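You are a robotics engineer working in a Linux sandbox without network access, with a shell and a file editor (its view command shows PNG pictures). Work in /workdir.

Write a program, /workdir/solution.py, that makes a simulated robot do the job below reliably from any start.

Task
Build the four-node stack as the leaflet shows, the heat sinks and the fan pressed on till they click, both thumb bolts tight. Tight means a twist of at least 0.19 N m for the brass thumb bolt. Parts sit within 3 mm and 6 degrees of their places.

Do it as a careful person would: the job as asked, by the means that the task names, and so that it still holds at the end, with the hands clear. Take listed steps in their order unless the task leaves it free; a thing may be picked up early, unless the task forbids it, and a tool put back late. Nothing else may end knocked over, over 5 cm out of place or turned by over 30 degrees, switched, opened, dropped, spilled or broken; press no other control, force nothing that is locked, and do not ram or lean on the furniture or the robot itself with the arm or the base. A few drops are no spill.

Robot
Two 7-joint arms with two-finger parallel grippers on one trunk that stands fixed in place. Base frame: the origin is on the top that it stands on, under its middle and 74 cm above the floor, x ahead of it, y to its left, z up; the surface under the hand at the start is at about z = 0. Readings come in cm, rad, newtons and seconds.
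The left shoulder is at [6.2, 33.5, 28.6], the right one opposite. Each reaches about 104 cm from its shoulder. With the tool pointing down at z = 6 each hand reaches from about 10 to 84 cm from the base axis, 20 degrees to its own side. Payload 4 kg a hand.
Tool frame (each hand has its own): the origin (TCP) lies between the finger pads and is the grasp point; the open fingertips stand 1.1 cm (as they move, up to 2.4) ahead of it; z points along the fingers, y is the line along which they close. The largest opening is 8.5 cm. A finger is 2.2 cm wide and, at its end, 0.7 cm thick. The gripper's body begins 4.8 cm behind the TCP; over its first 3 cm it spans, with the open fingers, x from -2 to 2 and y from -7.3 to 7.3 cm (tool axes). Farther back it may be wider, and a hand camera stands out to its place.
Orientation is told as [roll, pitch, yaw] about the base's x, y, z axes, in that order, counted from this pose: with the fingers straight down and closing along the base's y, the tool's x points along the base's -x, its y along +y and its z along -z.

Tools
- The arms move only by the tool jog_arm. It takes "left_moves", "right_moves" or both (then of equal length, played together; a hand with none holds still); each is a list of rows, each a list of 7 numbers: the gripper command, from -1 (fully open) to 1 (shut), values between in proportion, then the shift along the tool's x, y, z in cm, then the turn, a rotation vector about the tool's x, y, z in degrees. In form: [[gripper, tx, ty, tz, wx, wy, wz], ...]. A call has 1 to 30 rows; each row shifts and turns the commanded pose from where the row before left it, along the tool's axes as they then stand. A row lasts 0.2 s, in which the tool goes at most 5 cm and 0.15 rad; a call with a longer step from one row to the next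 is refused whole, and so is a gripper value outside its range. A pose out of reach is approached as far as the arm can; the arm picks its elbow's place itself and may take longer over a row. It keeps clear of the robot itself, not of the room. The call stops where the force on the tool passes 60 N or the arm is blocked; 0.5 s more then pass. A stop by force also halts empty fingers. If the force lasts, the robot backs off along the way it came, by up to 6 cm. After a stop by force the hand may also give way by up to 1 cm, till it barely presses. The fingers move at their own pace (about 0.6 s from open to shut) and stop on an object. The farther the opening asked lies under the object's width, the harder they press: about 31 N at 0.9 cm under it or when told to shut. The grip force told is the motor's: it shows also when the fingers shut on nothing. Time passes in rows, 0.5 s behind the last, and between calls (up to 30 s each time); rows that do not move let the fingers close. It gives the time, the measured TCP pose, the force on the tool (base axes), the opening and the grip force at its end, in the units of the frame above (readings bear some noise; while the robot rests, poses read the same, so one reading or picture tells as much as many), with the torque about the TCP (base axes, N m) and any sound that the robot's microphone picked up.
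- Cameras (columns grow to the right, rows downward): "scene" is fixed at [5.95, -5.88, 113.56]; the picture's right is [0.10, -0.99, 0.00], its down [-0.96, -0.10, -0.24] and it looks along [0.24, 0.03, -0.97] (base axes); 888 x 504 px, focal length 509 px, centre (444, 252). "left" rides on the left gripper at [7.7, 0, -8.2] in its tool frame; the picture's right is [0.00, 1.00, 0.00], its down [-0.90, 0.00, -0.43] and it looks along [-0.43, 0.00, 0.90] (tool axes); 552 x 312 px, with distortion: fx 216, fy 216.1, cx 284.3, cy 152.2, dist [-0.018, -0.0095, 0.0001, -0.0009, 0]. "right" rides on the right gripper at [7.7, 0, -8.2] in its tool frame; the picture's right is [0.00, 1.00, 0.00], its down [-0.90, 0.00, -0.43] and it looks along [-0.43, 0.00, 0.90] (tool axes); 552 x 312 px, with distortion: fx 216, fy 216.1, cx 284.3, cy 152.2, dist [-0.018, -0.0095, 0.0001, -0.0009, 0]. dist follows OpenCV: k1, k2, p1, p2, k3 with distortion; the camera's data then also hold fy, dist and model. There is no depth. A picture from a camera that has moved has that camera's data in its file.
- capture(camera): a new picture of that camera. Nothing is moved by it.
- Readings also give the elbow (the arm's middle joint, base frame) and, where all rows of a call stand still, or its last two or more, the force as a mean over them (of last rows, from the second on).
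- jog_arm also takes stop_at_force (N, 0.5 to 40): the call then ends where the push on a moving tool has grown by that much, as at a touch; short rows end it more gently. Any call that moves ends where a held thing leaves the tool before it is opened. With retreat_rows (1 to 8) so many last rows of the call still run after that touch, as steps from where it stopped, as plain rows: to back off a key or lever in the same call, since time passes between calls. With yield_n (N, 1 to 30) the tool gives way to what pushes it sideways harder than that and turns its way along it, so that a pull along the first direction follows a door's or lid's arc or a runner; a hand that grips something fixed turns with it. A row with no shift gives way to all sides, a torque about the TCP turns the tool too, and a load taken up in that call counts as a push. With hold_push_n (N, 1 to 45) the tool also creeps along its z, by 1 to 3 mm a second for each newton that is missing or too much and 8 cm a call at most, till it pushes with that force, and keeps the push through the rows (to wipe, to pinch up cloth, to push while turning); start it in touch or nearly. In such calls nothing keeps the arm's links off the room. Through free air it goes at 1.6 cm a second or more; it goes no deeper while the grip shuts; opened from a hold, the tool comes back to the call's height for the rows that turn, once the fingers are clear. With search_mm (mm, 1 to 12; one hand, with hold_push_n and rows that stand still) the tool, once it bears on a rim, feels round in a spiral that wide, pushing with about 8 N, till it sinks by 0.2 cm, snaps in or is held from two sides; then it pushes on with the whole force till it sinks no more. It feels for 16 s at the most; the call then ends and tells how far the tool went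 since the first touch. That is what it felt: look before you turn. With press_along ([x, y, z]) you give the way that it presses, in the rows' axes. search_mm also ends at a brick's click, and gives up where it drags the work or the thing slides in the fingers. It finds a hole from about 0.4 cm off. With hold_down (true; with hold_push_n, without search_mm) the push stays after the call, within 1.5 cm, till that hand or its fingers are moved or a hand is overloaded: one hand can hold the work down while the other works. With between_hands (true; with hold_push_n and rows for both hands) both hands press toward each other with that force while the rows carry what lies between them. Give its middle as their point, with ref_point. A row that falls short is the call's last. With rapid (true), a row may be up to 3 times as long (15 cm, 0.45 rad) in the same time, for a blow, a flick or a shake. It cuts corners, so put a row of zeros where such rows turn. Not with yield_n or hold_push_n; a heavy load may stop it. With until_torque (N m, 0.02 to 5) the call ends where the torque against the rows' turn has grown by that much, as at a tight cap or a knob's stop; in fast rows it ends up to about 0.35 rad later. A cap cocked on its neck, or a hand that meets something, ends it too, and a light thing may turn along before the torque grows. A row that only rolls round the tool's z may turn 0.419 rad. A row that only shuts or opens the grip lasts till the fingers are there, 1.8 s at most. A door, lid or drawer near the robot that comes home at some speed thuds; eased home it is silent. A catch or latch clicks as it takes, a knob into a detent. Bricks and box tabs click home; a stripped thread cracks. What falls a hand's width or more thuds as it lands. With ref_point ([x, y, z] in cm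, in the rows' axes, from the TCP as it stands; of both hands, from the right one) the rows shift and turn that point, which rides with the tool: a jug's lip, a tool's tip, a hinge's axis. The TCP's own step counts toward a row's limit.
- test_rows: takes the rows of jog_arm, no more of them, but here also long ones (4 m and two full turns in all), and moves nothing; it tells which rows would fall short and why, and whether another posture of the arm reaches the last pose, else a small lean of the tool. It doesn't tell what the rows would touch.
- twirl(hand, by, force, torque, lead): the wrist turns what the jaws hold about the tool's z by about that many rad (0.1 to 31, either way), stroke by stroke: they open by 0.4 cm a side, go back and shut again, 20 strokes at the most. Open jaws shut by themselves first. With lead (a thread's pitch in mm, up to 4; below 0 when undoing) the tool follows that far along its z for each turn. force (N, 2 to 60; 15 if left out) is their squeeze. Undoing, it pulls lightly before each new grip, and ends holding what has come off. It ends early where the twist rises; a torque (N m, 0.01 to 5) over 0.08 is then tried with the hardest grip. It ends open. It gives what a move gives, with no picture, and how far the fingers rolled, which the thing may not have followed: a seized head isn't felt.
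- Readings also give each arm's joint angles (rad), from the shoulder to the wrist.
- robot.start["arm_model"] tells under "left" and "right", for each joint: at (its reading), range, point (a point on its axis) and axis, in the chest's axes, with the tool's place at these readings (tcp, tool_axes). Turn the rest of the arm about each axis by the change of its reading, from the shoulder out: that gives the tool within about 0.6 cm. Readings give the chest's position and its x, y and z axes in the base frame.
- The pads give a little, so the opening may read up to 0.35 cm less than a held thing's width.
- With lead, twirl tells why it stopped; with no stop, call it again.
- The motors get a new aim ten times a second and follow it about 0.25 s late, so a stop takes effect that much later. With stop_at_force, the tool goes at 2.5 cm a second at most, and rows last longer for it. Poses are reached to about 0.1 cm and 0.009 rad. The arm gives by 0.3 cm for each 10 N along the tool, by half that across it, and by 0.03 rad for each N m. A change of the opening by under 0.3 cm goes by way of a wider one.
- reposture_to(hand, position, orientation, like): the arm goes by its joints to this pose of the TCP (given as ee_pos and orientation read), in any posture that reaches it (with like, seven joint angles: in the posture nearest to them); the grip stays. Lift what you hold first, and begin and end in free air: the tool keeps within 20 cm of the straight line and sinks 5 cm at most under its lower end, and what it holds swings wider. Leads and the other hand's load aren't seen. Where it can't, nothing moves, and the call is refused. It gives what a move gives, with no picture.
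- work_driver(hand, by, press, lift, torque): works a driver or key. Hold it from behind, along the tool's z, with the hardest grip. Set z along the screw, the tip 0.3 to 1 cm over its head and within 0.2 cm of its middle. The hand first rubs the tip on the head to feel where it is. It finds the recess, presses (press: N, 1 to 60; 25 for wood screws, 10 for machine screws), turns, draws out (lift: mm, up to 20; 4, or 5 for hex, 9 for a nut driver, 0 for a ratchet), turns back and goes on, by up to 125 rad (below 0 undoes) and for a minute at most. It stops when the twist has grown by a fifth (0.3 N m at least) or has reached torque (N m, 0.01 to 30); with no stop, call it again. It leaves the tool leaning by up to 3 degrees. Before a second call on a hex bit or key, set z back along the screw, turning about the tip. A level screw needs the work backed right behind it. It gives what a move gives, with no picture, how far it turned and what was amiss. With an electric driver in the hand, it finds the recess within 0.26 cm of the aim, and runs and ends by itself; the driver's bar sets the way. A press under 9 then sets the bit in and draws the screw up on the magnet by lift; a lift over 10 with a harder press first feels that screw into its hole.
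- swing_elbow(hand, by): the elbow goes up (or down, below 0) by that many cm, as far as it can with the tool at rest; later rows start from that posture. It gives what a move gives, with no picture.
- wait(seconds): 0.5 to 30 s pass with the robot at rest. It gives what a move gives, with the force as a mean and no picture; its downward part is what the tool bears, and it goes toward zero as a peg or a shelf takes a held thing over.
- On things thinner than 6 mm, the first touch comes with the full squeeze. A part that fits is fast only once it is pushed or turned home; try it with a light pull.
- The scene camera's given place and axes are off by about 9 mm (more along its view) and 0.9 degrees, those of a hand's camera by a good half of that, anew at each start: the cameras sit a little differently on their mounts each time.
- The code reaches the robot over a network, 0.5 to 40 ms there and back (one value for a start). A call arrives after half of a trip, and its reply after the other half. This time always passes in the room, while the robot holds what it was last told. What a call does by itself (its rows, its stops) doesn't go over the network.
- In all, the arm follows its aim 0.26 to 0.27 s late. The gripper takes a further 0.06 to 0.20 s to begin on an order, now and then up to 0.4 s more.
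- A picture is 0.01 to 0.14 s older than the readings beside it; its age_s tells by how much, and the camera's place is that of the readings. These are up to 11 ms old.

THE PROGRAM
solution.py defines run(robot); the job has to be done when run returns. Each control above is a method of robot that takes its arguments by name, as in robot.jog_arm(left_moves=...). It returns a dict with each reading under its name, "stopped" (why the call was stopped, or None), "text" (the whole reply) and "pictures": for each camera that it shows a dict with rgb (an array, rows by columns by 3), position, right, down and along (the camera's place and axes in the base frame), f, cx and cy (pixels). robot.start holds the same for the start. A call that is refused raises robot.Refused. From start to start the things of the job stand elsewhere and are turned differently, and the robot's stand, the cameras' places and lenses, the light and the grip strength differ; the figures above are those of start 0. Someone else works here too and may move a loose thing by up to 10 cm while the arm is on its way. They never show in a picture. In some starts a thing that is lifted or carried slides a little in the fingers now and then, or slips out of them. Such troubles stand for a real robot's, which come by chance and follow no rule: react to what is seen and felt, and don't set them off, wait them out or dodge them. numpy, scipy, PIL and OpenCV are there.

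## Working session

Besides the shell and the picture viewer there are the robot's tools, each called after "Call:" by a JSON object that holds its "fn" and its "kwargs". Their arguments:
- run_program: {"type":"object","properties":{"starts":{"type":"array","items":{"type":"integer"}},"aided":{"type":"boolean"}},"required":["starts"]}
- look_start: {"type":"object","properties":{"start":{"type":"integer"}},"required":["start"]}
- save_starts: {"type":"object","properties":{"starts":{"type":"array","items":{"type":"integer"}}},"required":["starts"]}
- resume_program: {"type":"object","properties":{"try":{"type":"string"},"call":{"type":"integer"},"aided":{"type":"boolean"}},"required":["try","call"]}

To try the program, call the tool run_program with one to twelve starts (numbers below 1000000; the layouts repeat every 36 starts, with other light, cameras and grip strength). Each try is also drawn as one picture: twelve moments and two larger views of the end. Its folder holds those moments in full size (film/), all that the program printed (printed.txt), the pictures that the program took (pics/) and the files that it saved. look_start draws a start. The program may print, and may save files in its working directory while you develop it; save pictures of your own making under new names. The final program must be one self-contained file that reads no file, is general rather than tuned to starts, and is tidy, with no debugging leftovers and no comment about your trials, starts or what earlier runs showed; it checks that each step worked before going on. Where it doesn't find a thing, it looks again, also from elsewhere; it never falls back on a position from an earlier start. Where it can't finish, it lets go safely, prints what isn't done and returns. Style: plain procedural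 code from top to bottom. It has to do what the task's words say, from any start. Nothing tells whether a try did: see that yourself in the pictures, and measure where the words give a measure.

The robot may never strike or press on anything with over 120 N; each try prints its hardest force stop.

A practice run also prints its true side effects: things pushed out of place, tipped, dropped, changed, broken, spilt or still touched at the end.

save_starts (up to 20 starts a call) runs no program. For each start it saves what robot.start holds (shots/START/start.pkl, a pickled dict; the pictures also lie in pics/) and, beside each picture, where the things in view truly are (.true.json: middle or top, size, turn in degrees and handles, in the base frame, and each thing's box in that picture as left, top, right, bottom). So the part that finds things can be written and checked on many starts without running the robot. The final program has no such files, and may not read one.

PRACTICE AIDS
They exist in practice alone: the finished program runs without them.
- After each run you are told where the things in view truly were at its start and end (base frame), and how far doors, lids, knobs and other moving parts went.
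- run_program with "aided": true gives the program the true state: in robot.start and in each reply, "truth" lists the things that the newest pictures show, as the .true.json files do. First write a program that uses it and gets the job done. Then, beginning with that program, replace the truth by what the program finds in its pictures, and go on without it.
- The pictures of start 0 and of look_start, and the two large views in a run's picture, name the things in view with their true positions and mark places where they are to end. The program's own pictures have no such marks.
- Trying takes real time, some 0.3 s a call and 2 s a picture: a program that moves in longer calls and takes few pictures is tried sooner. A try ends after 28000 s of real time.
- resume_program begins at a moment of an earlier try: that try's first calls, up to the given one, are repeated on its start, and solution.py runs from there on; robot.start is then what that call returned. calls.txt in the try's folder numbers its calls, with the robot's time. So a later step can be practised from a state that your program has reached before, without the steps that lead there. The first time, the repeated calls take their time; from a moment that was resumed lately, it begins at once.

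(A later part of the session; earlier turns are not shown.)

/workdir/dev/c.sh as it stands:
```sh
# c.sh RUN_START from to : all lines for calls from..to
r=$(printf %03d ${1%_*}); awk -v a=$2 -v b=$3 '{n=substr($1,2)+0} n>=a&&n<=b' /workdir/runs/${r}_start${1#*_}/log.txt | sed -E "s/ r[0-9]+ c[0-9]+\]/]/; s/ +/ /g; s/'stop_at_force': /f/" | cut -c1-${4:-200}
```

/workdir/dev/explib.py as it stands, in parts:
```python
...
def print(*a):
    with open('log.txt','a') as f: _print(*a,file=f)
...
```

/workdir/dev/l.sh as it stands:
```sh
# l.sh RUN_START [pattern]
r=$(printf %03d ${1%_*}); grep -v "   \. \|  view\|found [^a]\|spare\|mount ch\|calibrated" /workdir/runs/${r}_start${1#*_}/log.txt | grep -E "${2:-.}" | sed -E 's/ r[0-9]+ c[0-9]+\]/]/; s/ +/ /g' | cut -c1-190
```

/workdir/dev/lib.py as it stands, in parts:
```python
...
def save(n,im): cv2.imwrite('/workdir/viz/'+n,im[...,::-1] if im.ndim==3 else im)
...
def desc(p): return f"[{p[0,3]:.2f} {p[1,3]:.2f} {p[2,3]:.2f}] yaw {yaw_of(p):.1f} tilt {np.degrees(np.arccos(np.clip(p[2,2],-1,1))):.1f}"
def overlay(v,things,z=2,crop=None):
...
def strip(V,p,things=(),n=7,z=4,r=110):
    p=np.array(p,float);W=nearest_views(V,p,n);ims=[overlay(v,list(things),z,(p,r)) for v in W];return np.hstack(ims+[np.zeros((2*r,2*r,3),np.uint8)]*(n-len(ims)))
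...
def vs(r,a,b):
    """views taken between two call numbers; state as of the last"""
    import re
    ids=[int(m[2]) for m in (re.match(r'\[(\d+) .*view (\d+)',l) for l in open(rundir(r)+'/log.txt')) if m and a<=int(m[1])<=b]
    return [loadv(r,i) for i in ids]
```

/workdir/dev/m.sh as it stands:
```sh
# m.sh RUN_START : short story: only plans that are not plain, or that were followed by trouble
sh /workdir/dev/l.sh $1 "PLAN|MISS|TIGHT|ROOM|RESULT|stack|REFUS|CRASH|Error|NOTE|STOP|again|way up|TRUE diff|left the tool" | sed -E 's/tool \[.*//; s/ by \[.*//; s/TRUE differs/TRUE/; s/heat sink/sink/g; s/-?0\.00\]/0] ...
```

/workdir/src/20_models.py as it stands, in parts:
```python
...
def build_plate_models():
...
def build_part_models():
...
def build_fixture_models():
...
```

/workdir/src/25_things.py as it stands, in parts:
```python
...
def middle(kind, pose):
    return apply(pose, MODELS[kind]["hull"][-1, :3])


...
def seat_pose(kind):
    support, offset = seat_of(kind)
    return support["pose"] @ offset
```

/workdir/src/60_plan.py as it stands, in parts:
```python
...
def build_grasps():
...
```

Call:
{"fn": "run_program", "kwargs": {"starts": [216,220,225,227,229,230,232,233,234,236,238,240], "aided": true}}

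```text
start 216: the program ran to its end; ended at 1787 s after 820 calls; force stops 0; side effects: none; picture: runs/029_start216/film.png
truly, at the start (base frame, cm): stack base middle [25.5, -1.1, 1.0], turned -4.0 degrees; blue deck middle [41.5, 30.1, 1.7], turned -88.0 degrees; node board middle [16.6, -17.8, 0.8], turned -35.0 degrees; silver drive middle [34.0, 11.9, 1.1], turned 71.0 degrees; green deck middle [16.3, 16.6, 1.7], turned -101.0 degrees; node board middle [22.5, -35.2, 2.2], turned 114.0 degrees; silver drive middle [40.6, -19.6, 1.1], turned -90.0 degrees; yellow deck middle [26.4, 31.4, 1.7], turned -90.0 degrees; node board middle [34.3, -39.3, 0.8], turned -12.0 degrees; silver drive middle [47.7, -18.6, 1.6], turned 3.0 degrees; red deck middle [45.6, 14.6, 1.7], turned 179.0 degrees; node board middle [31.5, -19.3, 2.4], turned -37.0 degrees; silver drive middle [46.1, -35.3, 1.1], turned -102.0 degrees; white roof middle [43.9, 1.0, 0.6], turned -94.0 degrees; black heat sink middle [11.0, -26.9, 0.7], turned -96.0 degrees; black heat sink middle [59.8, -28.7, 0.7], turned 47.0 degrees
truly, at the end (base frame, cm): stack base middle [25.5, -1.0, 1.0], turned -3.0 degrees; blue deck middle [25.5, -1.0, 3.1], turned -3.0 degrees; green deck middle [25.5, -1.0, 5.9], turned -3.0 degrees; node board middle [25.3, -2.7, 11.4], turned -3.0 degrees; yellow deck middle [25.4, -1.0, 8.7], turned -3.0 degrees; red deck middle [25.4, -1.0, 11.5], turned -3.0 degrees; white roof middle [25.4, -1.0, 13.1], turned -3.0 degrees; black heat sink middle [24.1, -2.6, 11.6], turned -3.0 degrees; roof fan middle [25.4, -1.0, 13.9], turned -3.0 degrees; brass thumb bolt middle [20.5, 3.7, 8.1], turned -38.0 degrees; brass thumb bolt middle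 [30.5, -5.7, 8.1], turned -39.0 degrees
The stack is built and both bolts are tight.

start 220: the program ran to its end; ended at 1675 s after 784 calls; force stops 0; side effects: none; picture: runs/029_start220/film.png
truly, at the start (base frame, cm): stack base middle [27.9, 0.9, 1.0], turned -86.0 degrees; blue deck middle [42.4, 32.8, 1.7], turned 98.0 degrees; node board middle [15.0, 1.6, 0.8], turned -4.0 degrees; silver drive middle [46.0, -9.1, 1.6], turned -4.0 degrees; green deck middle [27.3, 16.3, 1.7], turned -173.0 degrees; node board middle [19.5, -36.5, 0.8], turned -41.0 degrees; silver drive middle [44.4, -27.3, 1.1], turned -34.0 degrees; yellow deck middle [26.0, 31.2, 1.7], turned 18.0 degrees; node board middle [15.8, -24.0, 0.8], turned -74.0 degrees; silver drive middle [64.9, -28.3, 1.1], turned 36.0 degrees; red deck middle [44.2, 17.2, 1.7], turned -84.0 degrees; node board middle [42.1, -38.6, 1.6], turned 4.0 degrees; silver drive middle [52.6, -19.5, 1.1], turned 89.0 degrees; white roof middle [42.5, 2.1, 0.6], turned 98.0 degrees; black heat sink middle [43.9, -34.8, 0.7], turned -121.0 degrees; black heat sink middle [33.2, -39.3, 0.7], turned -71.0 degrees
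truly, at the end (base frame, cm): stack base middle [27.9, 0.9, 1.0], turned -86.0 degrees; blue deck middle [28.0, 0.9, 3.1], turned -86.0 degrees; green deck middle [28.0, 0.9, 5.9], turned -86.0 degrees; yellow deck middle [28.0, 0.9, 8.7], turned -86.0 degrees; red deck middle [28.0, 0.9, 11.5], turned -86.0 degrees; node board middle [26.3, 0.7, 11.4], turned -86.0 degrees; white roof middle [28.0, 0.9, 13.1], turned -86.0 degrees; black heat sink middle [26.2, 1.9, 11.6], turned 94.0 degrees; roof fan middle [28.0, 0.9, 13.9], turned 4.0 degrees; brass thumb bolt middle [32.0, 6.4, 8.1], turned -144.0 degrees; brass thumb bolt middle [23.8, -4.6, 8.1], turned -96.0 degrees
The stack is built and both bolts are tight.

start 225: the program ran to its end; ended at 1545 s after 787 calls; force stops 0; side effects: none; picture: runs/029_start225/film.png
truly, at the start (base frame, cm): stack base middle [24.4, -21.0, 1.0], turned -92.0 degrees; blue deck middle [37.7, 11.6, 1.7], turned -90.0 degrees; node board middle [21.5, -32.2, 1.8], turned 2.0 degrees; silver drive middle [46.4, -32.3, 1.6], turned -1.0 degrees; green deck middle [20.5, -3.6, 1.7], turned -71.0 degrees; node board middle [20.5, -44.2, 1.8], turned 137.0 degrees; silver drive middle [45.2, -29.7, 1.1], turned -179.0 degrees; yellow deck middle [13.6, 15.0, 1.7], turned 108.0 degrees; node board middle [45.1, -52.7, 0.8], turned 92.0 degrees; silver drive middle [46.2, -40.3, 1.6], turned -1.0 degrees; red deck middle [37.4, -3.8, 1.7], turned -89.0 degrees; node board middle [44.2, -23.6, 2.1], turned -84.0 degrees; silver drive middle [46.2, -44.3, 1.6], turned -1.0 degrees; white roof middle [41.8, -20.8, 0.6], turned 9.0 degrees; black heat sink middle [40.9, -50.4, 0.7], turned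 -92.0 degrees; black heat sink middle [29.9, -58.5, 0.7], turned 107.0 degrees
truly, at the end (base frame, cm): stack base middle [24.3, -21.1, 1.0], turned -92.0 degrees; blue deck middle [24.3, -21.1, 3.1], turned -92.0 degrees; green deck middle [24.3, -21.1, 5.9], turned -92.0 degrees; yellow deck middle [24.3, -21.1, 8.7], turned -91.0 degrees; node board middle [22.6, -21.1, 11.4], turned -92.0 degrees; red deck middle [24.3, -21.1, 11.5], turned -91.0 degrees; white roof middle [24.3, -21.1, 13.1], turned -91.0 degrees; black heat sink middle [22.6, -19.8, 11.6], turned -91.0 degrees; roof fan middle [24.3, -21.1, 13.9], turned 88.0 degrees; brass thumb bolt middle [28.9, -16.0, 8.1], turned -127.0 degrees; brass thumb bolt middle [19.7, -26.2, 8.1], turned 170.0 degrees
The stack is built and both bolts are tight.

start 227: the program ran to its end; ended at 1214 s after 587 calls; force stops 0; side effects: none; picture: runs/029_start227/film.png
truly, at the start (base frame, cm): stack base middle [23.8, -1.2, 1.0], turned -24.0 degrees; blue deck middle [44.0, 31.2, 1.7], turned -87.0 degrees; node board middle [22.5, -17.6, 2.6], turned 161.0 degrees; silver drive middle [32.8, -39.9, 1.1], turned -141.0 degrees; green deck middle [18.8, 15.6, 1.7], turned -94.0 degrees; node board middle [37.3, -11.8, 1.9], turned 97.0 degrees; silver drive middle [48.0, -13.3, 1.6], turned 2.0 degrees; yellow deck middle [26.0, 32.2, 1.7], turned -104.0 degrees; node board middle [44.3, -38.1, 1.5], turned -154.0 degrees; silver drive middle [65.7, -28.9, 1.1], turned 23.0 degrees; red deck middle [41.7, 16.8, 1.7], turned -88.0 degrees; node board middle [47.1, -3.1, 1.8], turned -154.0 degrees; silver drive middle [48.3, -21.3, 1.6], turned 2.0 degrees; white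 roof middle [44.4, 2.0, 0.6], turned -88.0 degrees; black heat sink middle [12.4, -21.8, 0.7], turned -12.0 degrees; black heat sink middle [21.8, -37.7, 0.7], turned 153.0 degrees
truly, at the end (base frame, cm): stack base middle [23.8, -1.2, 1.0], turned -23.0 degrees; blue deck middle [23.8, -1.2, 3.1], turned -23.0 degrees; green deck middle [23.9, -1.2, 5.9], turned -23.0 degrees; yellow deck middle [23.9, -1.1, 8.7], turned -23.0 degrees; node board middle [23.3, -2.8, 11.4], turned -23.0 degrees; red deck middle [23.9, -1.2, 11.5], turned -23.0 degrees; white roof middle [23.9, -1.2, 13.1], turned -23.0 degrees; black heat sink middle [22.1, -2.3, 11.6], turned -23.0 degrees; roof fan middle [23.9, -1.2, 13.9], turned -113.0 degrees; brass thumb bolt middle [20.7, 5.0, 8.1], turned -40.0 degrees; brass thumb bolt middle [26.8, -7.4, 8.1], turned -44.0 degrees
The stack is built and both bolts are tight.

start 229: the program ran to its end; ended at 1757 s after 830 calls; force stops 0; side effects: none; picture: runs/029_start229/film.png
truly, at the start (base frame, cm): stack base middle [21.2, -12.7, 1.0], turned 164.0 degrees; blue deck middle [40.0, 21.9, 1.7], turned 83.0 degrees; node board middle [20.5, -29.3, 2.0], turned -114.0 degrees; silver drive middle [63.9, -40.0, 1.1], turned 138.0 degrees; green deck middle [21.0, 5.0, 1.7], turned -13.0 degrees; node board middle [18.2, -40.9, 1.2], turned 33.0 degrees; silver drive middle [46.5, -37.9, 1.1], turned 2.0 degrees; yellow deck middle [20.1, 24.6, 1.7], turned -22.0 degrees; node board middle [32.5, -32.1, 2.4], turned -63.0 degrees; silver drive middle [46.2, -28.5, 1.6], turned 0.0 degrees; red deck middle [45.6, 5.5, 1.7], turned -96.0 degrees; node board middle [38.4, -43.3, 2.4],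 turned 1.0 degrees; silver drive middle [46.2, -32.5, 1.6], turned 0.0 degrees; white roof middle [46.0, -9.7, 0.6], turned -84.0 degrees; black heat sink middle [37.7, -49.8, 0.7], turned -109.0 degrees; black heat sink middle [57.0, -38.8, 0.7], turned -156.0 degrees
truly, at the end (base frame, cm): stack base middle [21.2, -12.6, 1.0], turned 165.0 degrees; blue deck middle [21.2, -12.7, 3.1], turned 165.0 degrees; green deck middle [21.2, -12.6, 5.9], turned 165.0 degrees; node board middle [21.7, -11.0, 11.4], turned 164.0 degrees; yellow deck middle [21.2, -12.6, 8.7], turned 165.0 degrees; red deck middle [21.3, -12.6, 11.5], turned 164.0 degrees; white roof middle [21.3, -12.6, 13.1], turned 164.0 degrees; black heat sink middle [22.9, -11.3, 11.6], turned -16.0 degrees; roof fan middle [21.3, -12.6, 13.9], turned 75.0 degrees; brass thumb bolt middle [25.1, -18.3, 8.1], turned 113.0 degrees; brass thumb bolt middle [17.3, -6.9, 8.1], turned 114.0 degrees
The stack is built and both bolts are tight.

start 230: the program ran to its end; ended at 1348 s after 661 calls; force stops 0; side effects: none; picture: runs/029_start230/film.png
truly, at the start (base frame, cm): stack base middle [29.5, -32.3, 1.0], turned -100.0 degrees; blue deck middle [42.4, 1.6, 1.7], turned -91.0 degrees; node board middle [29.1, -62.6, 2.4], turned -4.0 degrees; silver drive middle [46.2, -40.5, 1.6], turned 0.0 degrees; green deck middle [11.6, -14.4, 1.7], turned -53.0 degrees; node board middle [18.0, -58.9, 1.8], turned 52.0 degrees; silver drive middle [46.2, -44.5, 1.6], turned 0.0 degrees; yellow deck middle [17.3, 4.0, 1.7], turned -84.0 degrees; node board middle [15.3, -40.7, 0.8], turned -2.0 degrees; silver drive middle [46.2, -48.5, 1.6], turned 0.0 degrees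; red deck middle [39.4, -13.9, 1.7], turned -25.0 degrees; node board middle [42.6, -60.0, 1.2], turned -134.0 degrees; silver drive middle [61.7, -57.3, 1.1], turned -78.0 degrees; white roof middle [44.1, -30.8, 0.6], turned -93.0 degrees; black heat sink middle [43.4, -67.8, 0.7], turned 153.0 degrees; black heat sink middle [26.7, -69.3, 0.7], turned 80.0 degrees
truly, at the end (base frame, cm): stack base middle [29.5, -32.3, 1.0], turned -100.0 degrees; blue deck middle [29.6, -32.2, 3.1], turned -100.0 degrees; node board middle [27.9, -32.0, 3.0], turned -100.0 degrees; green deck middle [29.6, -32.2, 5.9], turned -100.0 degrees; node board middle [27.9, -31.9, 8.6], turned -100.0 degrees; yellow deck middle [29.6, -32.2, 8.7], turned -100.0 degrees; node board middle [28.0, -32.0, 11.4], turned -100.0 degrees; red deck middle [29.6, -32.2, 11.5], turned -100.0 degrees; node board middle [27.9, -32.0, 5.8], turned -100.0 degrees; white roof middle [29.6, -32.2, 13.1], turned -100.0 degrees; roof fan middle [29.6, -32.2, 13.9], turned 170.0 degrees; brass thumb bolt middle [34.8, -27.9, 8.1], turned -138.0 degrees; brass thumb bolt middle [24.3, -36.7, 8.1], turned -111.0 degrees
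The stack is built and both bolts are tight.

start 232: the program ran to its end; ended at 1281 s after 633 calls; force stops 0; side effects: none; picture: runs/029_start232/film.png
truly, at the start (base frame, cm): stack base middle [28.9, -9.3, 1.0], turned -103.0 degrees; blue deck middle [47.3, 21.4, 1.7], turned -95.0 degrees; node board middle [28.7, -24.6, 2.5], turned -68.0 degrees; silver drive middle [13.9, -12.8, 1.1], turned 110.0 degrees; green deck middle [27.7, 6.8, 1.7], turned -92.0 degrees; node board middle [45.3, -43.6, 0.8], turned -113.0 degrees; silver drive middle [46.2, -24.5, 1.6], turned 0.0 degrees; yellow deck middle [8.2, 15.1, 1.7], turned -64.0 degrees; node board middle [17.0, -40.3, 0.8], turned -57.0 degrees; silver drive middle [28.3, -49.6, 1.1], turned 133.0 degrees; red deck middle [41.7, 6.8, 1.7], turned -88.0 degrees; node board middle [47.2, -8.7, 1.9], turned 176.0 degrees; silver drive middle [46.2, -32.5, 1.6], turned 0.0 degrees; white roof middle [45.4, -7.5, 0.6], turned -92.0 degrees; black heat sink middle [52.1, -49.1, 0.7], turned -154.0 degrees; black heat sink middle [9.0, -23.6, 0.7], turned -97.0 degrees
truly, at the end (base frame, cm): stack base middle [29.0, -9.3, 1.0], turned -103.0 degrees; blue deck middle [29.0, -9.3, 3.1], turned -104.0 degrees; green deck middle [29.0, -9.3, 5.9], turned -104.0 degrees; yellow deck middle [29.0, -9.3, 8.7], turned -104.0 degrees; node board middle [27.3, -8.9, 11.4], turned -104.0 degrees; red deck middle [29.0, -9.3, 11.5], turned -104.0 degrees; white roof middle [28.9, -9.3, 13.1], turned -104.0 degrees; black heat sink middle [27.6, -7.7, 11.6], turned 76.0 degrees; roof fan middle [28.9, -9.3, 13.9], turned 166.0 degrees; brass thumb bolt middle [23.4, -13.4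, 8.1], turned 171.0 degrees; brass thumb bolt middle [34.5, -5.2, 8.1], turned -121.0 degrees
The stack is built and both bolts are tight.

start 233: the program ran to its end; ended at 1463 s after 731 calls; force stops 0; side effects: none; picture: runs/029_start233/film.png
truly, at the start (base frame, cm): stack base middle [20.0, -21.5, 1.0], turned -166.0 degrees; blue deck middle [44.6, 10.5, 1.7], turned -102.0 degrees; node board middle [34.9, -54.8, 1.9], turned 163.0 degrees; silver drive middle [57.2, -59.5, 1.1], turned -170.0 degrees; green deck middle [15.1, -3.5, 1.7], turned -69.0 degrees; node board middle [20.6, -55.2, 1.8], turned -154.0 degrees; silver drive middle [45.0, -47.4, 1.1], turned -129.0 degrees; yellow deck middle [17.7, 15.7, 1.7], turned -175.0 degrees; node board middle [17.0, -37.8, 0.8], turned -80.0 degrees; silver drive middle [45.6, -38.4, 1.6], turned 1.0 degrees; red deck middle [35.2, -5.1, 1.7], turned -9.0 degrees; node board middle [45.2, -22.2, 1.9], turned 155.0 degrees; silver drive middle [66.1, -56.2, 1.1], turned 83.0 degrees; white roof middle [44.7, -19.5, 0.6], turned -92.0 degrees; black heat sink middle [28.3, -58.2, 0.7], turned 111.0 degrees; black heat sink middle [45.5, -58.0, 0.7], turned -66.0 degrees
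truly, at the end (base frame, cm): stack base middle [20.2, -21.6, 1.0], turned -167.0 degrees; blue deck middle [20.1, -21.6, 3.1], turned -166.0 degrees; node board middle [19.6, -20.1, 8.6], turned -166.0 degrees; green deck middle [20.1, -21.7, 5.9], turned -166.0 degrees; node board middle [19.6, -20.1, 5.8], turned -166.0 degrees; yellow deck middle [20.1, -21.7, 8.7], turned -166.0 degrees; node board middle [19.6, -20.1, 11.4], turned -167.0 degrees; red deck middle [20.1, -21.7, 11.5], turned -167.0 degrees; node board middle [19.7, -20.0, 3.0], turned -167.0 degrees; white roof middle [20.1, -21.7, 13.1], turned -167.0 degrees; roof fan middle [20.1, -21.7, 13.9], turned 13.0 degrees; brass thumb bolt middle [14.0, -18.5, 8.1], turned 180.0 degrees; brass thumb bolt middle [26.3, -24.7, 8.1], turned -171.0 degrees
The stack is built and both bolts are tight.

start 234: the program ran to its end; ended at 1741 s after 872 calls; force stops 0; side effects: none; picture: runs/029_start234/film.png
truly, at the start (base frame, cm): stack base middle [27.3, -22.2, 1.0], turned -90.0 degrees; blue deck middle [45.8, 12.7, 1.7], turned -10.0 degrees; node board middle [25.1, -52.5, 2.4], turned -177.0 degrees; silver drive middle [45.4, -29.4, 1.6], turned 0.0 degrees; green deck middle [11.7, -8.8, 1.7], turned -97.0 degrees; node board middle [15.1, -41.5, 0.8], turned 2.0 degrees; silver drive middle [60.8, -56.9, 1.1], turned -175.0 degrees; yellow deck middle [24.7, 11.7, 1.7], turned -111.0 degrees; node board middle [34.4, -34.3, 2.4], turned -6.0 degrees; silver drive middle [45.4, -37.4, 1.6], turned 0.0 degrees; red deck middle [43.1, -4.6, 1.7], turned 111.0 degrees; node board middle [43.6, -49.0, 1.5], turned -101.0 degrees; silver drive middle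 [45.3, -41.4, 1.6], turned 0.0 degrees; white roof middle [44.8, -19.7, 0.6], turned -3.0 degrees; black heat sink middle [47.6, -49.4, 0.7], turned -17.0 degrees; black heat sink middle [44.1, -61.1, 0.7], turned 175.0 degrees
truly, at the end (base frame, cm): stack base middle [27.3, -22.1, 1.0], turned -89.0 degrees; blue deck middle [27.3, -22.1, 3.1], turned -89.0 degrees; green deck middle [27.3, -22.1, 5.9], turned -89.0 degrees; node board middle [25.6, -22.2, 11.4], turned -89.0 degrees; yellow deck middle [27.3, -22.1, 8.7], turned -89.0 degrees; red deck middle [27.3, -22.1, 11.5], turned -89.0 degrees; white roof middle [27.3, -22.1, 13.1], turned -89.0 degrees; black heat sink middle [25.5, -20.9, 11.6], turned 90.0 degrees; roof fan middle [27.3, -22.1, 13.9], turned -89.0 degrees; brass thumb bolt middle [31.7, -16.8, 8.1], turned -120.0 degrees; brass thumb bolt middle [22.9, -27.4, 8.1], turned -131.0 degrees
The stack is built and both bolts are tight.

start 236: the program ran to its end; ended at 1415 s after 712 calls; force stops 0; side effects: none; picture: runs/029_start236/film.png
truly, at the start (base frame, cm): stack base middle [27.3, -2.9, 1.0], turned -91.0 degrees; blue deck middle [43.8, 31.3, 1.7], turned -97.0 degrees; node board middle [20.9, -19.4, 2.0], turned -121.0 degrees; silver drive middle [46.2, -10.5, 1.6], turned 0.0 degrees; green deck middle [18.7, 13.0, 1.7], turned -9.0 degrees; node board middle [31.4, -36.1, 1.9], turned 37.0 degrees; silver drive middle [46.2, -14.5, 1.6], turned 0.0 degrees; yellow deck middle [21.7, 31.8, 1.7], turned 29.0 degrees; node board middle [42.0, 2.9, 1.9], turned -75.0 degrees; silver drive middle [46.2, -18.5, 1.6], turned 0.0 degrees; red deck middle [44.5, 16.3, 1.7], turned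 -82.0 degrees; node board middle [63.3, -33.0, 0.8], turned 174.0 degrees; silver drive middle [43.9, -38.0, 1.1], turned 178.0 degrees; white roof middle [41.3, -0.1, 0.6], turned -93.0 degrees; black heat sink middle [59.9, -26.6, 0.7], turned 150.0 degrees; black heat sink middle [54.1, -38.5, 0.7], turned -74.0 degrees
truly, at the end (base frame, cm): stack base middle [27.3, -2.9, 1.0], turned -91.0 degrees; blue deck middle [27.3, -2.9, 3.1], turned -91.0 degrees; green deck middle [27.3, -2.9, 5.9], turned -91.0 degrees; node board middle [25.6, -2.9, 11.4], turned -91.0 degrees; yellow deck middle [27.3, -2.9, 8.7], turned -91.0 degrees; red deck middle [27.3, -2.9, 11.5], turned -91.0 degrees; white roof middle [27.3, -2.9, 13.1], turned -91.0 degrees; black heat sink middle [25.7, -1.7, 11.6], turned -90.0 degrees; roof fan middle [27.3, -2.9, 13.9], turned 179.0 degrees; brass thumb bolt middle [31.8, 2.3, 8.1], turned -104.0 degrees; brass thumb bolt middle [22.7, -8.1, 8.1], turned -92.0 degrees
The stack is built and both bolts are tight.

start 238: the program ran to its end; ended at 1691 s after 777 calls; force stops 0; side effects: none; picture: runs/029_start238/film.png
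truly, at the start (base frame, cm): stack base middle [28.7, -21.0, 1.0], turned -90.0 degrees; blue deck middle [44.8, 11.7, 1.7], turned -146.0 degrees; node board middle [17.8, -23.6, 0.8], turned 92.0 degrees; silver drive middle [46.2, -30.5, 1.6], turned 0.0 degrees; green deck middle [46.4, -3.4, 1.7], turned 1.0 degrees; node board middle [34.1, -46.3, 2.5], turned 83.0 degrees; silver drive middle [46.2, -34.5, 1.6], turned 0.0 degrees; yellow deck middle [18.5, 9.4, 1.7], turned -88.0 degrees; node board middle [40.9, -23.4, 1.9], turned -89.0 degrees; silver drive middle [59.0, -51.9, 1.1], turned 5.0 degrees; red deck middle [65.1, 9.4, 1.7], turned 96.0 degrees; node board middle [32.2, -59.6, 0.8], turned 22.0 degrees; silver drive middle [68.3, -46.8, 1.1], turned -155.0 degrees; white roof middle [46.1, -19.6, 0.6], turned -93.0 degrees; black heat sink middle [42.0, -56.4, 0.7], turned 123.0 degrees; black heat sink middle [56.6, -58.2, 0.7], turned 85.0 degrees
truly, at the end (base frame, cm): stack base middle [28.7, -21.0, 1.0], turned -90.0 degrees; blue deck middle [28.6, -21.0, 3.1], turned -90.0 degrees; node board middle [26.9, -21.2, 11.4], turned -90.0 degrees; green deck middle [28.6, -21.1, 5.9], turned -90.0 degrees; yellow deck middle [28.6, -21.1, 8.7], turned -90.0 degrees; red deck middle [28.6, -21.1, 11.5], turned -90.0 degrees; white roof middle [28.6, -21.1, 13.1], turned -90.0 degrees; black heat sink middle [26.9, -19.9, 11.6], turned 90.0 degrees; roof fan middle [28.6, -21.1, 13.9], turned -89.0 degrees; brass thumb bolt middle [33.1, -15.7, 8.1], turned -112.0 degrees; brass thumb bolt middle [24.2, -26.3, 8.1], turned -107.0 degrees
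The stack is built and both bolts are tight.

start 240: the program ran to its end; ended at 1942 s after 855 calls; force stops 0; side effects: none; picture: runs/029_start240/film.png
truly, at the start (base frame, cm): stack base middle [25.9, -16.8, 1.0], turned 146.0 degrees; blue deck middle [41.8, 17.4, 1.7], turned -89.0 degrees; node board middle [21.7, -33.0, 2.3], turned -95.0 degrees; silver drive middle [46.0, -25.0, 1.6], turned 3.0 degrees; green deck middle [22.8, 1.4, 1.7], turned 86.0 degrees; node board middle [19.1, -44.1, 1.9], turned 160.0 degrees; silver drive middle [44.7, -45.5, 1.1], turned -175.0 degrees; yellow deck middle [27.7, 18.0, 1.7], turned -95.0 degrees; node board middle [34.6, -32.4, 2.4], turned -90.0 degrees; silver drive middle [33.6, -57.1, 1.1], turned 151.0 degrees; red deck middle [38.1, 1.0, 1.7], turned -80.0 degrees; node board middle [24.7, -54.8, 0.8], turned 93.0 degrees; silver drive middle [62.8, -43.6, 1.1], turned 10.0 degrees; white roof middle [44.7, -14.5, 0.6], turned -92.0 degrees; black heat sink middle [39.9, -54.5, 0.7], turned 70.0 degrees; black heat sink middle [31.4, -52.3, 0.7], turned 9.0 degrees
truly, at the end (base frame, cm): stack base middle [25.9, -16.7, 1.0], turned 147.0 degrees; blue deck middle [25.8, -16.6, 3.1], turned 147.0 degrees; node board middle [26.7, -15.2, 11.4], turned 146.0 degrees; green deck middle [25.8, -16.6, 5.9], turned 146.0 degrees; yellow deck middle [25.8, -16.6, 8.7], turned 146.0 degrees; red deck middle [25.8, -16.6, 11.5], turned 146.0 degrees; white roof middle [25.8, -16.6, 13.1], turned 146.0 degrees; roof fan middle [25.8, -16.6, 13.9], turned 56.0 degrees; brass thumb bolt middle [27.8, -23.3, 8.1], turned 138.0 degrees; brass thumb bolt middle [23.9,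 -10.1, 8.1], turned 140.0 degrees
The stack is built and both bolts are tight.
```

```bash
cd /workdir && cat > dev/audit.py <<'E'
import glob,re,sys
for d in sorted(glob.glob(f'/workdir/runs/{int(sys.argv[1]):03d}_*')):
    L=open(d+'/log.txt').read()
    fin=[]
    for seg in L.split('TIGHTEN')[1:]:
        s=re.findall(r'stroke (\d+) (\w+) (\w+) \[.*?\] (\S+) (\S+)',seg); k=re.findall(r'knob .*',seg)
        fin.append(' '.join(f"{a}{'F' if b=='True' else ''}{'r' if c=='True' else ''}:{t}" for a,b,c,t,f in s[-3:])+f' g{s[-1][4]}' if s else 'none')
    print(d[-3:],'snap',L.count('heard: snap'),'miss',L.count('MISS'),'slip',L.count('left the tool'),'thud',L.count('thud'),'slid',L.count('SLID'),'det',L.count(' detour '),'push',L.count(' push '),'surv',L.count('NOTE survey'),'ref',L.count('REFUSED'),'|',' | '.join(fin))
E
python dev/audit.py 29
```

```text
216 snap 5 miss 2 slip 2 thud 0 slid 2 det 3 push 0 surv 0 ref 1 | 1711r:-0.07 1733Fr:-0.04 1759Fr:-0.02 g24.8 | 1689r:-0.02 1724Fr:-0.08 1729Fr:-0.08 g24.7
220 snap 5 miss 3 slip 1 thud 0 slid 2 det 3 push 0 surv 0 ref 0 | 1770r:-0.06 1792Fr:-0.11 1798Fr:-0.06 g44.0 | 1693r:-0.04 1719Fr:-0.08 1725Fr:-0.25 g44.3
225 snap 5 miss 2 slip 2 thud 1 slid 1 det 3 push 0 surv 0 ref 1 | 1707r:-0.03 1721Fr:-0.06 1746Fr:0.02 g31.9 | 1692r:-0.09 1726Fr:-0.12 1731Fr:-0.05 g31.6
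227 snap 5 miss 0 slip 0 thud 0 slid 0 det 0 push 0 surv 0 ref 1 | 1702r:-0.03 1727Fr:0.03 1728Fr:0.0 g40.5 | 1691r:-0.03 1723Fr:-0.1 1728Fr:-0.1 g40.5
229 snap 5 miss 3 slip 2 thud 2 slid 4 det 5 push 0 surv 0 ref 0 | 1706r:-0.09 1723Fr:-0.07 1723Fr:-0.18 g43.1 | 1689r:-0.06 1726Fr:-0.01 1737Fr:0.01 g42.9
230 snap 5 miss 1 slip 0 thud 0 slid 2 det 2 push 0 surv 0 ref 0 | 1736r:-0.05 1769Fr:-0.03 1774Fr:-0.02 g27.6 | 1681r:-0.04 1713Fr:-0.08 1722Fr:-0.02 g27.6
232 snap 5 miss 0 slip 0 thud 0 slid 1 det 1 push 0 surv 0 ref 0 | 1706r:-0.03 1729Fr:-0.15 1731Fr:-0.1 g42.9 | 1701r:-0.07 1723Fr:-0.08 1738Fr:0.0 g42.9
233 snap 5 miss 0 slip 0 thud 0 slid 1 det 3 push 0 surv 0 ref 0 | 1708r:-0.09 1731Fr:-0.02 1734Fr:0.08 g34.3 | 1693r:-0.02 1724Fr:-0.1 1730Fr:-0.1 g33.9
234 snap 5 miss 4 slip 4 thud 1 slid 4 det 4 push 0 surv 0 ref 1 | 1698r:-0.04 1723Fr:-0.06 1739Fr:-0.09 g35.6 | 1700r:-0.06 1733Fr:-0.11 1735Fr:-0.13 g35.6
236 snap 5 miss 1 slip 1 thud 1 slid 7 det 3 push 0 surv 0 ref 0 | 1701r:-0.07 1717Fr:-0.07 1727Fr:-0.1 g33.7 | 1702r:-0.01 1726Fr:-0.08 1727Fr:-0.04 g33.8
238 snap 5 miss 1 slip 0 thud 0 slid 2 det 2 push 0 surv 0 ref 1 | 1770r:0.02 1779Fr:-0.05 1788Fr:-0.1 g21.0 | 1813r:-0.07 1837Fr:-0.05 1838Fr:-0.12 g20.9
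240 snap 5 miss 0 slip 0 thud 0 slid 1 det 3 push 0 surv 1 ref 0 | 1701r:-0.07 1725Fr:-0.01 1744Fr:-0.07 g36.9 | 1690r:-0.05 1716Fr:0.02 1722Fr:0.02 g37.0
```

```bash
cd /workdir && for r in 238 216; do n=$(grep "stroke" runs/029_start$r/log.txt | grep -m1 "True True" | sed -E 's/^\[([0-9]+).*/\1/'); sh dev/c.sh 29_$r $((n-12)) $((n+5)) 330 | grep -v "view" | sed -E 's/jog_a . \[[^]]*\]//'; done | cut -c1-300 | head -48; grep -h REFUSED runs/029*/log.txt | cut -c1-200; grep -c "strain\|crack" runs/029*/log.txt | grep -v ":0"
```

```text
[667 1451s] .  [ -0.1 -0.1 -164.5] F [-1. -0.1 0.4] o 2.38 {'until_torque': 0.1} stopped in row 10 (left hand): the torque grew by the amount asked; the commanded pose is now the measured one
[667 1454s] stroke 1725 False True [-1. -0.1 0.4] -0.04 12.7
[668 1454s] .  [ 0. -0.1 -164. ] F [ 0.2 -0.2 -0.3] o 3.37 
[669 1455s] .  [ 0.1 -0.3 -89.8] F [-0.5 0.1 -0.3] o 3.37 
[670 1458s] .  [ 0.2 -0.3 -89.8] F [2.7 0.7 0.2] o 2.49 
[671 1458s] .  [ 0.3 0.1 -128.9] F [ 3.2 -0.7 -0.6] o 2.41 {'until_torque': 0.27}
[671 1469s] stroke 1764 True False [ 3.2 -0.7 -0.6] 0.25 20.7
[672 1469s] .  [ 0.3 0.1 -129.5] F [-0.5 -0.3 0. ] o 3.45 
[673 1470s] .  [ 0.3 0. -89.4] F [-0.6 0.7 -0.7] o 3.45 
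[674 1472s] .  [ 0.2 -0.2 -89.4] F [1.3 0.8 1.4] o 2.48 
[675 1472s] .  [ 0.5 -0.3 -96.6] F [ 1.6 -1.4 0.2] o 2.43 {'until_torque': 0.1} stopped in row 3 (left hand): the torque grew by the amount asked; the commanded pose is now the measured one
[675 1474s] stroke 1770 False True [ 1.6 -1.4 0.2] 0.02 7.3
[676 1474s] .  [ 0.4 -0.2 -96.9] F [0.1 0.3 0. ] o 3.38 
[677 1475s] .  [ 0. 0.4 -90.3] F [-0.1 -0.3 0.1] o 3.38 
[678 1475s] .  [ -0.6 0.1 -90.3] F [-0.7 1.7 -0.8] o 2.43 
[679 1476s] .  [ -0.1 -0.1 -99.2] F [-0.9 0.4 1.2] o 2.43 {'until_torque': 0.25} stopped in row 8 (left hand): the torque grew by the amount asked; the commanded pose is now the measured one
[679 1479s] stroke 1779 True True [-0.9 0.4 1.2] -0.05 20.7
[680 1479s] .  [ -0.1 -0.1 -99.2] F [-0.3 0.3 0.1] o 3.42 
[681 1481s] .  [ -0.1 0. -90.1] F [-0.9 -0.1 -0.5] o 3.42 
[682 1482s] .  [ -0.1 0. -90.1] F [ 1.9 1.3 -0.3] o 2.5 
[683 1483s] .  [ 0.1 0.1 -98.9] F [0.5 0.6 0. ] o 2.44 {'until_torque': 0.25} stopped in row 8 (left hand): the torque grew by the amount asked; the commanded pose is now the measured one
[683 1486s] stroke 1788 True True [0.5 0.6 0. ] -0.1 21.0
[684 1486s] .  [ 0.1 0.1 -98.9] F [ 0.3 -0.2 0.4] o 3.42 
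[730 1576s] .  [ 0.1 0.1 120. ] F [ 0. -2.1 -0.4] o 2.38 {'until_torque': 0.1}
[730 1581s] stroke 1501 False False [ 0. -2.1 -0.4] 0.0 12.0
[731 1581s] .  [ 0.1 0.1 120. ] F [-0.6 0.4 0.1] o 3.34 
[732 1582s] .  [ 0.2 -0.1 -90.1] F [-0.3 0.3 0.5] o 3.34 
[733 1586s] .  [ 0.2 -0.1 -90.1] F [ 0.2 0.2 -0.2] o 2.39 
[734 1587s] .  [ 0. 0.3 120. ] F [ 1. -3.9 -0.4] o 2.39 {'until_torque': 0.1}
[734 1591s] stroke 1651 False False [ 1. -3.9 -0.4] -0.01 12.4
[735 1591s] .  [ -0.3 0. 119.9] F [-0.7 -0.5 -0.6] o 3.36 
[736 1592s] .  [ -0.1 0. -89.9] F [0.2 0.8 0.9] o 3.36 
[737 1596s] .  [ 0. 0. -89.9] F [0.4 0.1 0.2] o 2.39 
[738 1597s] .  [ 0. 0.1 -150.7] F [ 0.7 -0.1 -0.1] o 2.39 {'until_torque': 0.1} stopped in row 9 (left hand): the torque grew by the amount asked; the commanded pose is now the measured one
[738 1600s] stroke 1711 False True [ 0.7 -0.1 -0.1] -0.07 12.5
[739 1600s] .  [ 0. 0.1 -150.6] F [-0.4 -0.3 -0.3] o 3.36 
[740 1601s] .  [ 0.2 0. -89.8] F [ 0.4 0.1 -0.3] o 3.36 
[741 1604s] .  [ 0.1 0. -89.8] F [-3. -0.9 0.9] o 2.4 
[742 1604s] .  [ -0.2 -0.1 -111.5] F [0. 0.8 0.4] o 2.44 {'until_torque': 0.27} stopped in row 17 (left hand): the torque grew by the amount asked; the commanded pose is now the measured one
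[742 1612s] stroke 1733 True True [0. 0.8 0.4] -0.04 24.6
[743 1612s] .  [ -0.2 -0.1 -111.5] F [-0.9 0. -0.1] o 3.45 
[744 1613s] .  [ -0.1 -0.1 -90. ] F [ 0.9 0.3 -0.2] o 3.45 
[745 1614s] .  [ -0.2 -0.1 -90. ] F [-2.2 0.2 1.4] o 2.46 
[746 1615s] .  [ -0.1 -0.1 -116.3] F [-0.4 -0.2 0.3] o 2.45 {'until_torque': 0.27} stopped in row 21 (left hand): the torque grew by the amount asked; the commanded pose is now the measured one
[746 1622s] stroke 1759 True True [-0.4 -0.2 0.3] -0.02 24.8
[747 1622s] .  [ -0.1 -0.1 -116.3] F [ 0.1 -0.5 0.4] o 3.44 
[472 1019s r1044 c173] REFUSED reposture_to it found no way there; nothing moved [28.73873357056087, -2.954707150602511, 21.417771212242954] [1.2200277567587174, 0.8805652212120874, 0.0, 1.08400685379
[574 1141s r1142 c130] REFUSED reposture_to it found no way there; nothing moved [19.86957004281478, -25.951100953436402, 31.31402047129282] [1.270750931703725, 0.6489627636591035, 0.0, 0.932160107599
[283 562s r625 c57] REFUSED reposture_to it found no way there; nothing moved [21.83138377557756, -2.6919673740371355, 16.187812811029286] [1.3192337401935224, 0.5477266811855397, 0.0, 1.6807704368164
[407 706s r781 c84] REFUSED reposture_to it found no way there; nothing moved [25.55746066694067, -20.266561336262978, 16.203754273069578] [0.9743563375470133, 0.3920008587129181, -0.0, 2.098597382648
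[156 289s r356 c44] REFUSED reposture_to it found no way there; nothing moved [26.99787962474297, -24.228954509879614, 19.561866049060317] [1.2451512652066214, 0.9684504055170751, 0.0, 0.6778530096085
```

```bash
cd /workdir && for r in 220 230 238 240; do echo == $r; sh dev/m.sh 29_$r 120 | grep -v "TIGHT\|ROOM\|RESULT\|REFUS"; done
```

```text
== 220
[61] TRUE drive [52.6, -19.5, 1.1] 89.0 0
[68]   ag drive 13 0.18 [52.55 -19.47 0] y88
[77]   ag drive 27 0.24 [52.78 -19.49 -0.19] y88 tilt 5.5
[170] PLAN green deck seat right 0.8 [27.33 16.32 0] y-172 
[181] MISS
[190]   ag green deck 13 0.4 [27.45 14.40 -0.12] y-165 tilt 0.3
[268] PLAN yellow deck seat right 0.5 [26.02 31.22 0] y17 
[281] MISS
[290]   ag yellow deck 13 0.39 [27.00 29.79 -0.10] y11 tilt 0.2
[347] PLAN sink detour right 7.2 [50.54 -38.66 0] y122 to [30.17 28.39 0] y-161 
[377]   ag sink 13 0.39 [30.15 28.50 0] y47
[439] PLAN drive seat right 3.6 [64.89 -28.37 0] y34 
[449] MISS
[453] TRUE drive [65.3, -29.6, 0.6] 2.0 90
[460]   ag drive 13 0.26 [65.14 -28.53 0.55] y1 tilt 90.0
[467] way up drive 0.32 -0.32
[467] PLAN drive detour right 13.3 [65.14 -28.53 0.55] y1 tilt 90.0 to [40.76 23.89 0.55] y7 tilt 90.0 
[487] TRUE drive [41.0, 22.9, 0.6] 8.0 90
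[493]   ag drive 13 0.34 [40.90 23.86 0.55] y7 tilt 90.0
[499] way up drive 0.39 -0.39
[499] PLAN drive detour right 7.4 [40.90 23.86 0.55] y7 tilt 90.0 to [22.38 29.23 0] y166 
[520] TRUE drive [22.4, 29.3, 1.1] 166.0 0
[528]   ag drive 13 0.26 [22.35 29.32 0] y166
[538] way up drive 0.31 -0.31
== 230
[59] TRUE drive [46.2, -40.5, 1.6] 0.0 0
[65]   ag drive 13 0.26 [46.20 -40.39 0.50] y0
[250] PLAN board seat right 2.9 [18.22 -59.00 0.87] y51 tilt 20.2 
[255] TRUE board [12.4, -53.4, 0.8] 78.0 0
[255] MISS
[264]   ag board 13 0.27 [12.39 -53.37 0] y77
[335] PLAN board detour right 6.0 [15.30 -40.57 -0.11] y-1 tilt 0.1 to [44.78 -5.68 0] y-1 
[354] TRUE board [44.9, -5.8, 0.8] -1.0 0
[360]   ag board 13 0.31 [44.82 -5.66 -0.11] y-1 tilt 0.1
[389] PLAN drive detour right 5.6 [61.64 -57.13 0] y101 to [37.01 -10.01 0] y176 
[406] TRUE drive [37.1, -10.0, 1.1] -4.0 0
[412]   ag drive 13 0.17 [37.06 -9.87 0] y176
== 238
[242] PLAN drive seat right 1.4 [58.97 -51.96 0] y6 
[284] MISS
[287] TRUE drive [32.6, -21.0, 8.4] -90.0 0
[293]   ag drive 13 0.18 [26.16 -13.46 0] y-0
[303]   ag drive 27 0.19 [32.54 -21.04 7.21] y-90 tilt 0.2
[313]   ag drive 8 0.08 [26.04 -13.44 0] y-0
[364] NOTE candidate drive 0.26 [32.68 -21.01 7.30] y-89 tilt 5.2
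[373]   ag drive 13 0.24 [26.25 -13.47 0] y0
[383]   ag drive 27 0.24 [32.57 -21.03 7.30] y-89
[391] way up drive 0.08 -0.08
[391] PLAN sink detour right 5.2 [13.95 -44.99 0] y69 to [35.19 0.64 0] y44 
[417]   ag sink 13 0.46 [35.15 0.52 -0.01] y44 tilt 0.1
[474] PLAN drive seat right 4.6 [68.23 -46.84 0] y25 
[497] TRUE drive [32.5, -21.1, 11.2] 90.0 0
[497] PLAN sink detour right 5.8 [56.58 -58.32 0] y85 to [48.18 7.15 0] y-160 
[515] TRUE sink [48.2, 7.0, 0.7] -161.0 0
[521]   ag sink 13 0.46 [48.13 6.91 0] y19
== 240
[59] TRUE drive [46.0, -25.0, 1.6] 3.0 0
[65]   ag drive 13 0.2 [45.90 -25.03 0.50] y3
[74]   ag drive 27 0.25 [45.90 -25.03 0.50] y3
[77] TRUE drive [62.8, -43.6, 1.1] 10.0 0
[84]   ag drive 13 0.11 [62.70 -43.52 0] y10
[93]   ag drive 27 0.16 [62.69 -43.51 0] y10
[105]   ag drive 8 0.12 [62.68 -43.60 0] y11
[110] TRUE drive [44.7, -45.5, 1.1] -175.0 0
[116]   ag drive 13 0.17 [44.65 -45.58 0] y6
[125]   ag drive 27 0.21 [62.72 -43.57 0] y10
[136]   ag drive 8 0.19 [62.73 -43.62 0] y10
[357] PLAN drive detour right 6.6 [33.53 -57.14 0] y150 to [15.98 9.90 0] y114 
[374] TRUE drive [15.9, 9.9, 1.1] 108.0 0
[380]   ag drive 13 0.21 [15.92 9.87 0] y108
[441] PLAN board detour left 5.0 [22.08 -32.95 1.49] y-95 tilt 28.1 to [42.14 9.77 0] y-128 
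[459] TRUE board [42.2, 9.7, 0.8] -129.0 0
[465]   ag board 13 0.29 [42.24 9.75 0] y-129
[477] PLAN board seat left 0.4 [42.24 9.75 0] y-129 
[497] NOTE survey for drive 30
[549] NOTE candidate drive 0.23 [44.68 -45.52 0] y5
[560]   ag drive 13 0.19 [44.67 -45.44 0] y-175
[569]   ag drive 27 0.17 [44.66 -45.42 0] y-174
[578]   ag drive 8 0.16 [44.66 -45.47 0] y-174
[585] way up drive 0.24 -0.24
[604] PLAN sink detour right 5.1 [45.42 -56.32 0] y161 to [41.19 2.39 0] y163 
[626] TRUE sink [41.2, 2.4, 0.7] 161.0 0
[626]   ag sink 13 0.46 [41.13 2.35 0] y160
```

```bash
cd /workdir && sh dev/c.sh 29_238 250 284 170 | grep -v "repos\|view" | sed -E 's/jog_a . //'; grep -h "after drive" runs/02[4-9]*/log.txt | awk '{print $7}' | sort -n | awk '{printf "%s ",$1}' | cut -c1-400; echo; grep "found drive\|spare drive" runs/029_start238/log.txt | cut -c1-120
```

```text
[250 480s] . [ 59.18 -51.99 3.62] [ 0. -10. -174.] F [0.3 0.9 1.4] o 1.1 
[251 481s] . [ 59.27 -51.89 8.67] [ 0. -9.9 -174. ] F [-0.2 0.4 -0.8] o 1.1 {f15}
[256 495s] TRUE load drive off(tool mm) [ 0.92 0.25 -0.16] tilt 0 0
[256 495s] support yellow deck 0.36 0.43 [ 1.22 -0.41 0. -0. -0. -0.12]
[256 495s] in hand 0.21 [ 0.54 0.05 0.07 0. -0.08 -0.1 ] 0.28 [ 0.27 0.01 1.69 0.01 0.1 -0.16] SLID
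[257 495s] . [ 32.54 -21.37 12.39] [ -0.1 -10. 89.5] F [-0.2 -0.4 -1.2] o 1.05 {f6}
[258 497s] . [ 32.58 -21.41 11.91] [-0.1 -9.9 89.6] F [ 1. -0.4 -0.2] o 1.05 {f4} TOUCH
[258 498s] down [ 0.29 -0.44 8.49]
[259 498s] . [ 32.49 -21.38 12.25] [ -0.1 -10. 89.6] F [-0.6 -0.3 0.4] o 1.05 
[260 499s] . [ 32.43 -21.43 12.31] [ -0.1 -10. 89.6] F [-0.7 -0.4 0.4] o 1.05 {f6}
[261 500s] . [ 32.52 -21.39 11.85] [ -0.1 -10. 89.6] F [0.1 0.4 0.2] o 1.05 {f4} TOUCH
[261 502s] down [0.1 0.33 7.89]
[262 502s] . [ 32.5 -21.4 12.25] [ -0.1 -10. 89.6] F [-0.8 -0.1 0. ] o 1.05 
[263 502s] . [ 32.6 -21.35 12.48] [ -0.1 -10. 89.6] F [-0.7 -0.1 -0.3] o 1.05 {f6}
[264 503s] . [ 32.74 -21.3 11.97] [ -0.1 -10. 89.6] F [-0.5 0.4 0.3] o 1.05 {f4} TOUCH
[264 505s] down [1.05 0.57 9.09]
[265 505s] . [ 32.72 -21.29 12.28] [ -0.1 -10. 89.5] F [ 0. -0.6 -0.6] o 1.05 
[266 506s] . [ 32.5 -21.25 12.38] [ -0.1 -10. 89.6] F [ 0.5 -0.1 -0.9] o 1.05 {f6}
[267 506s] . [ 32.49 -21.25 11.69] [ -0.1 -10. 89.6] F [-0.7 -0.2 0.4] o 1.05 {f4} TOUCH
[267 508s] down [0.21 0.33 6.29]
[268 508s] . [ 32.45 -21.16 12.29] [ -0.1 -10. 89.5] F [ 0.2 0.2 -0.9] o 1.05 
[269 509s] . [ 32.55 -21.48 12.41] [ -0.1 -10. 89.6] F [-0.6 0.3 -0.3] o 1.05 {f6}
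[270 510s] . [ 32.57 -21.43 11.8 ] [-0.1 -9.9 89.6] F [-0.7 -0.3 -0.6] o 1.05 {f4} TOUCH
[270 512s] down [-0.01 0.9 7.39]
[271 512s] . [ 32.56 -21.46 12.26] [ -0.1 -10. 89.5] F [ 0. -0.1 -0.8] o 1.05 
[272 512s] . [ 32.63 -21.17 12.49] [ -0.1 -10. 89.6] F [-0.7 -0.2 -1. ] o 1.05 {f6}
[273 513s] . [ 32.58 -21.08 10.97] [ -0.1 -10. 89.6] F [-0.5 0.2 0.4] o 1.05 {f4} TOUCH
[273 516s] down [-0.44 1.39 -0.91]
[274 516s] . [ 32.6 -21.08 10.97] [ -0.1 -10. 89.6] F [-0.6 -0.4 0.6] o 1.05 {f4} TOUCH
[275 517s] . [ 32.6 -21.08 10.96] [ -0.1 -10. 89.6] F [ 0.1 0.5 -0.3] o 1.52 
[276 518s] . [ 32.65 -21.06 15.93] [ -0.1 -10. 89.6] F [0.4 0.1 0.3] o 1.52 {f15}
[278 522s] after drive 0.12 [ 0.19 0.74 -0. -0. -0. 0.01]
[284 528s] after drive 0.06 [ 0. 1.69 -0.04 1.08 -2.18 -0.52]
[284 528s] MISS
0.06 0.06 0.07 0.08 0.1 0.11 0.12 0.12 0.12 0.12 0.13 0.13 0.13 0.13 0.14 0.14 0.15 0.15 0.15 0.15 0.16 0.16 0.16 0.16 0.16 0.17 0.17 0.17 0.17 0.18 0.18 0.18 0.18 0.18 0.18 0.18 0.19 0.19 0.19 0.19 0.19 0.19 0.2 0.2 0.2 0.2 0.2 0.2 0.2 0.2 0.2 0.2 0.2 0.21 0.21 0.21 0.21 0.21 0.22 0.22 0.22 0.22 0.22 0.22 0.22 0.22 0.23 0.23 0.23 0.23 0.23 0.24 0.24 0.24 0.26 0.26 0.27 0.27 0.27 0.27 0.28 0.28 0.

[54 69s r211 c40] found drive 0.28 [46.18 -30.55 0.50] yaw -0.4 tilt 0.0
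[54 69s r211 c40] found drive 0.25 [46.17 -34.58 0.50] yaw 0.1 tilt 0.0
[54 69s r211 c40] found drive 0.23 [58.97 -51.96 0.00] yaw 6.0 tilt 0.0
[54 69s r211 c40] found drive 0.23 [68.23 -46.84 -0.00] yaw 25.3 tilt 0.0
```

```bash
cd /workdir && cat > /tmp/t7.py <<'E'
exec(open('/workdir/dev/lib.py').read())
build_plate_models();build_part_models();build_fixture_models();build_grasps()
V=vs('29_238',274,293); g=seat_pose('drive'); print(desc(g),len(V))
rows=[np.hstack([overlay(v,[],3,(middle('drive',g),150)) for v in V[:6]])]
V=vs('29_238',0,53)
rows.append(strip(V,[26.2,-13.5,1],n=6,z=4,r=150))
save('a.png',np.vstack(rows))
E
python /tmp/t7.py
```

```text
[32.59 -21.05 7.30] yaw -90.1 tilt 0.0 6
```

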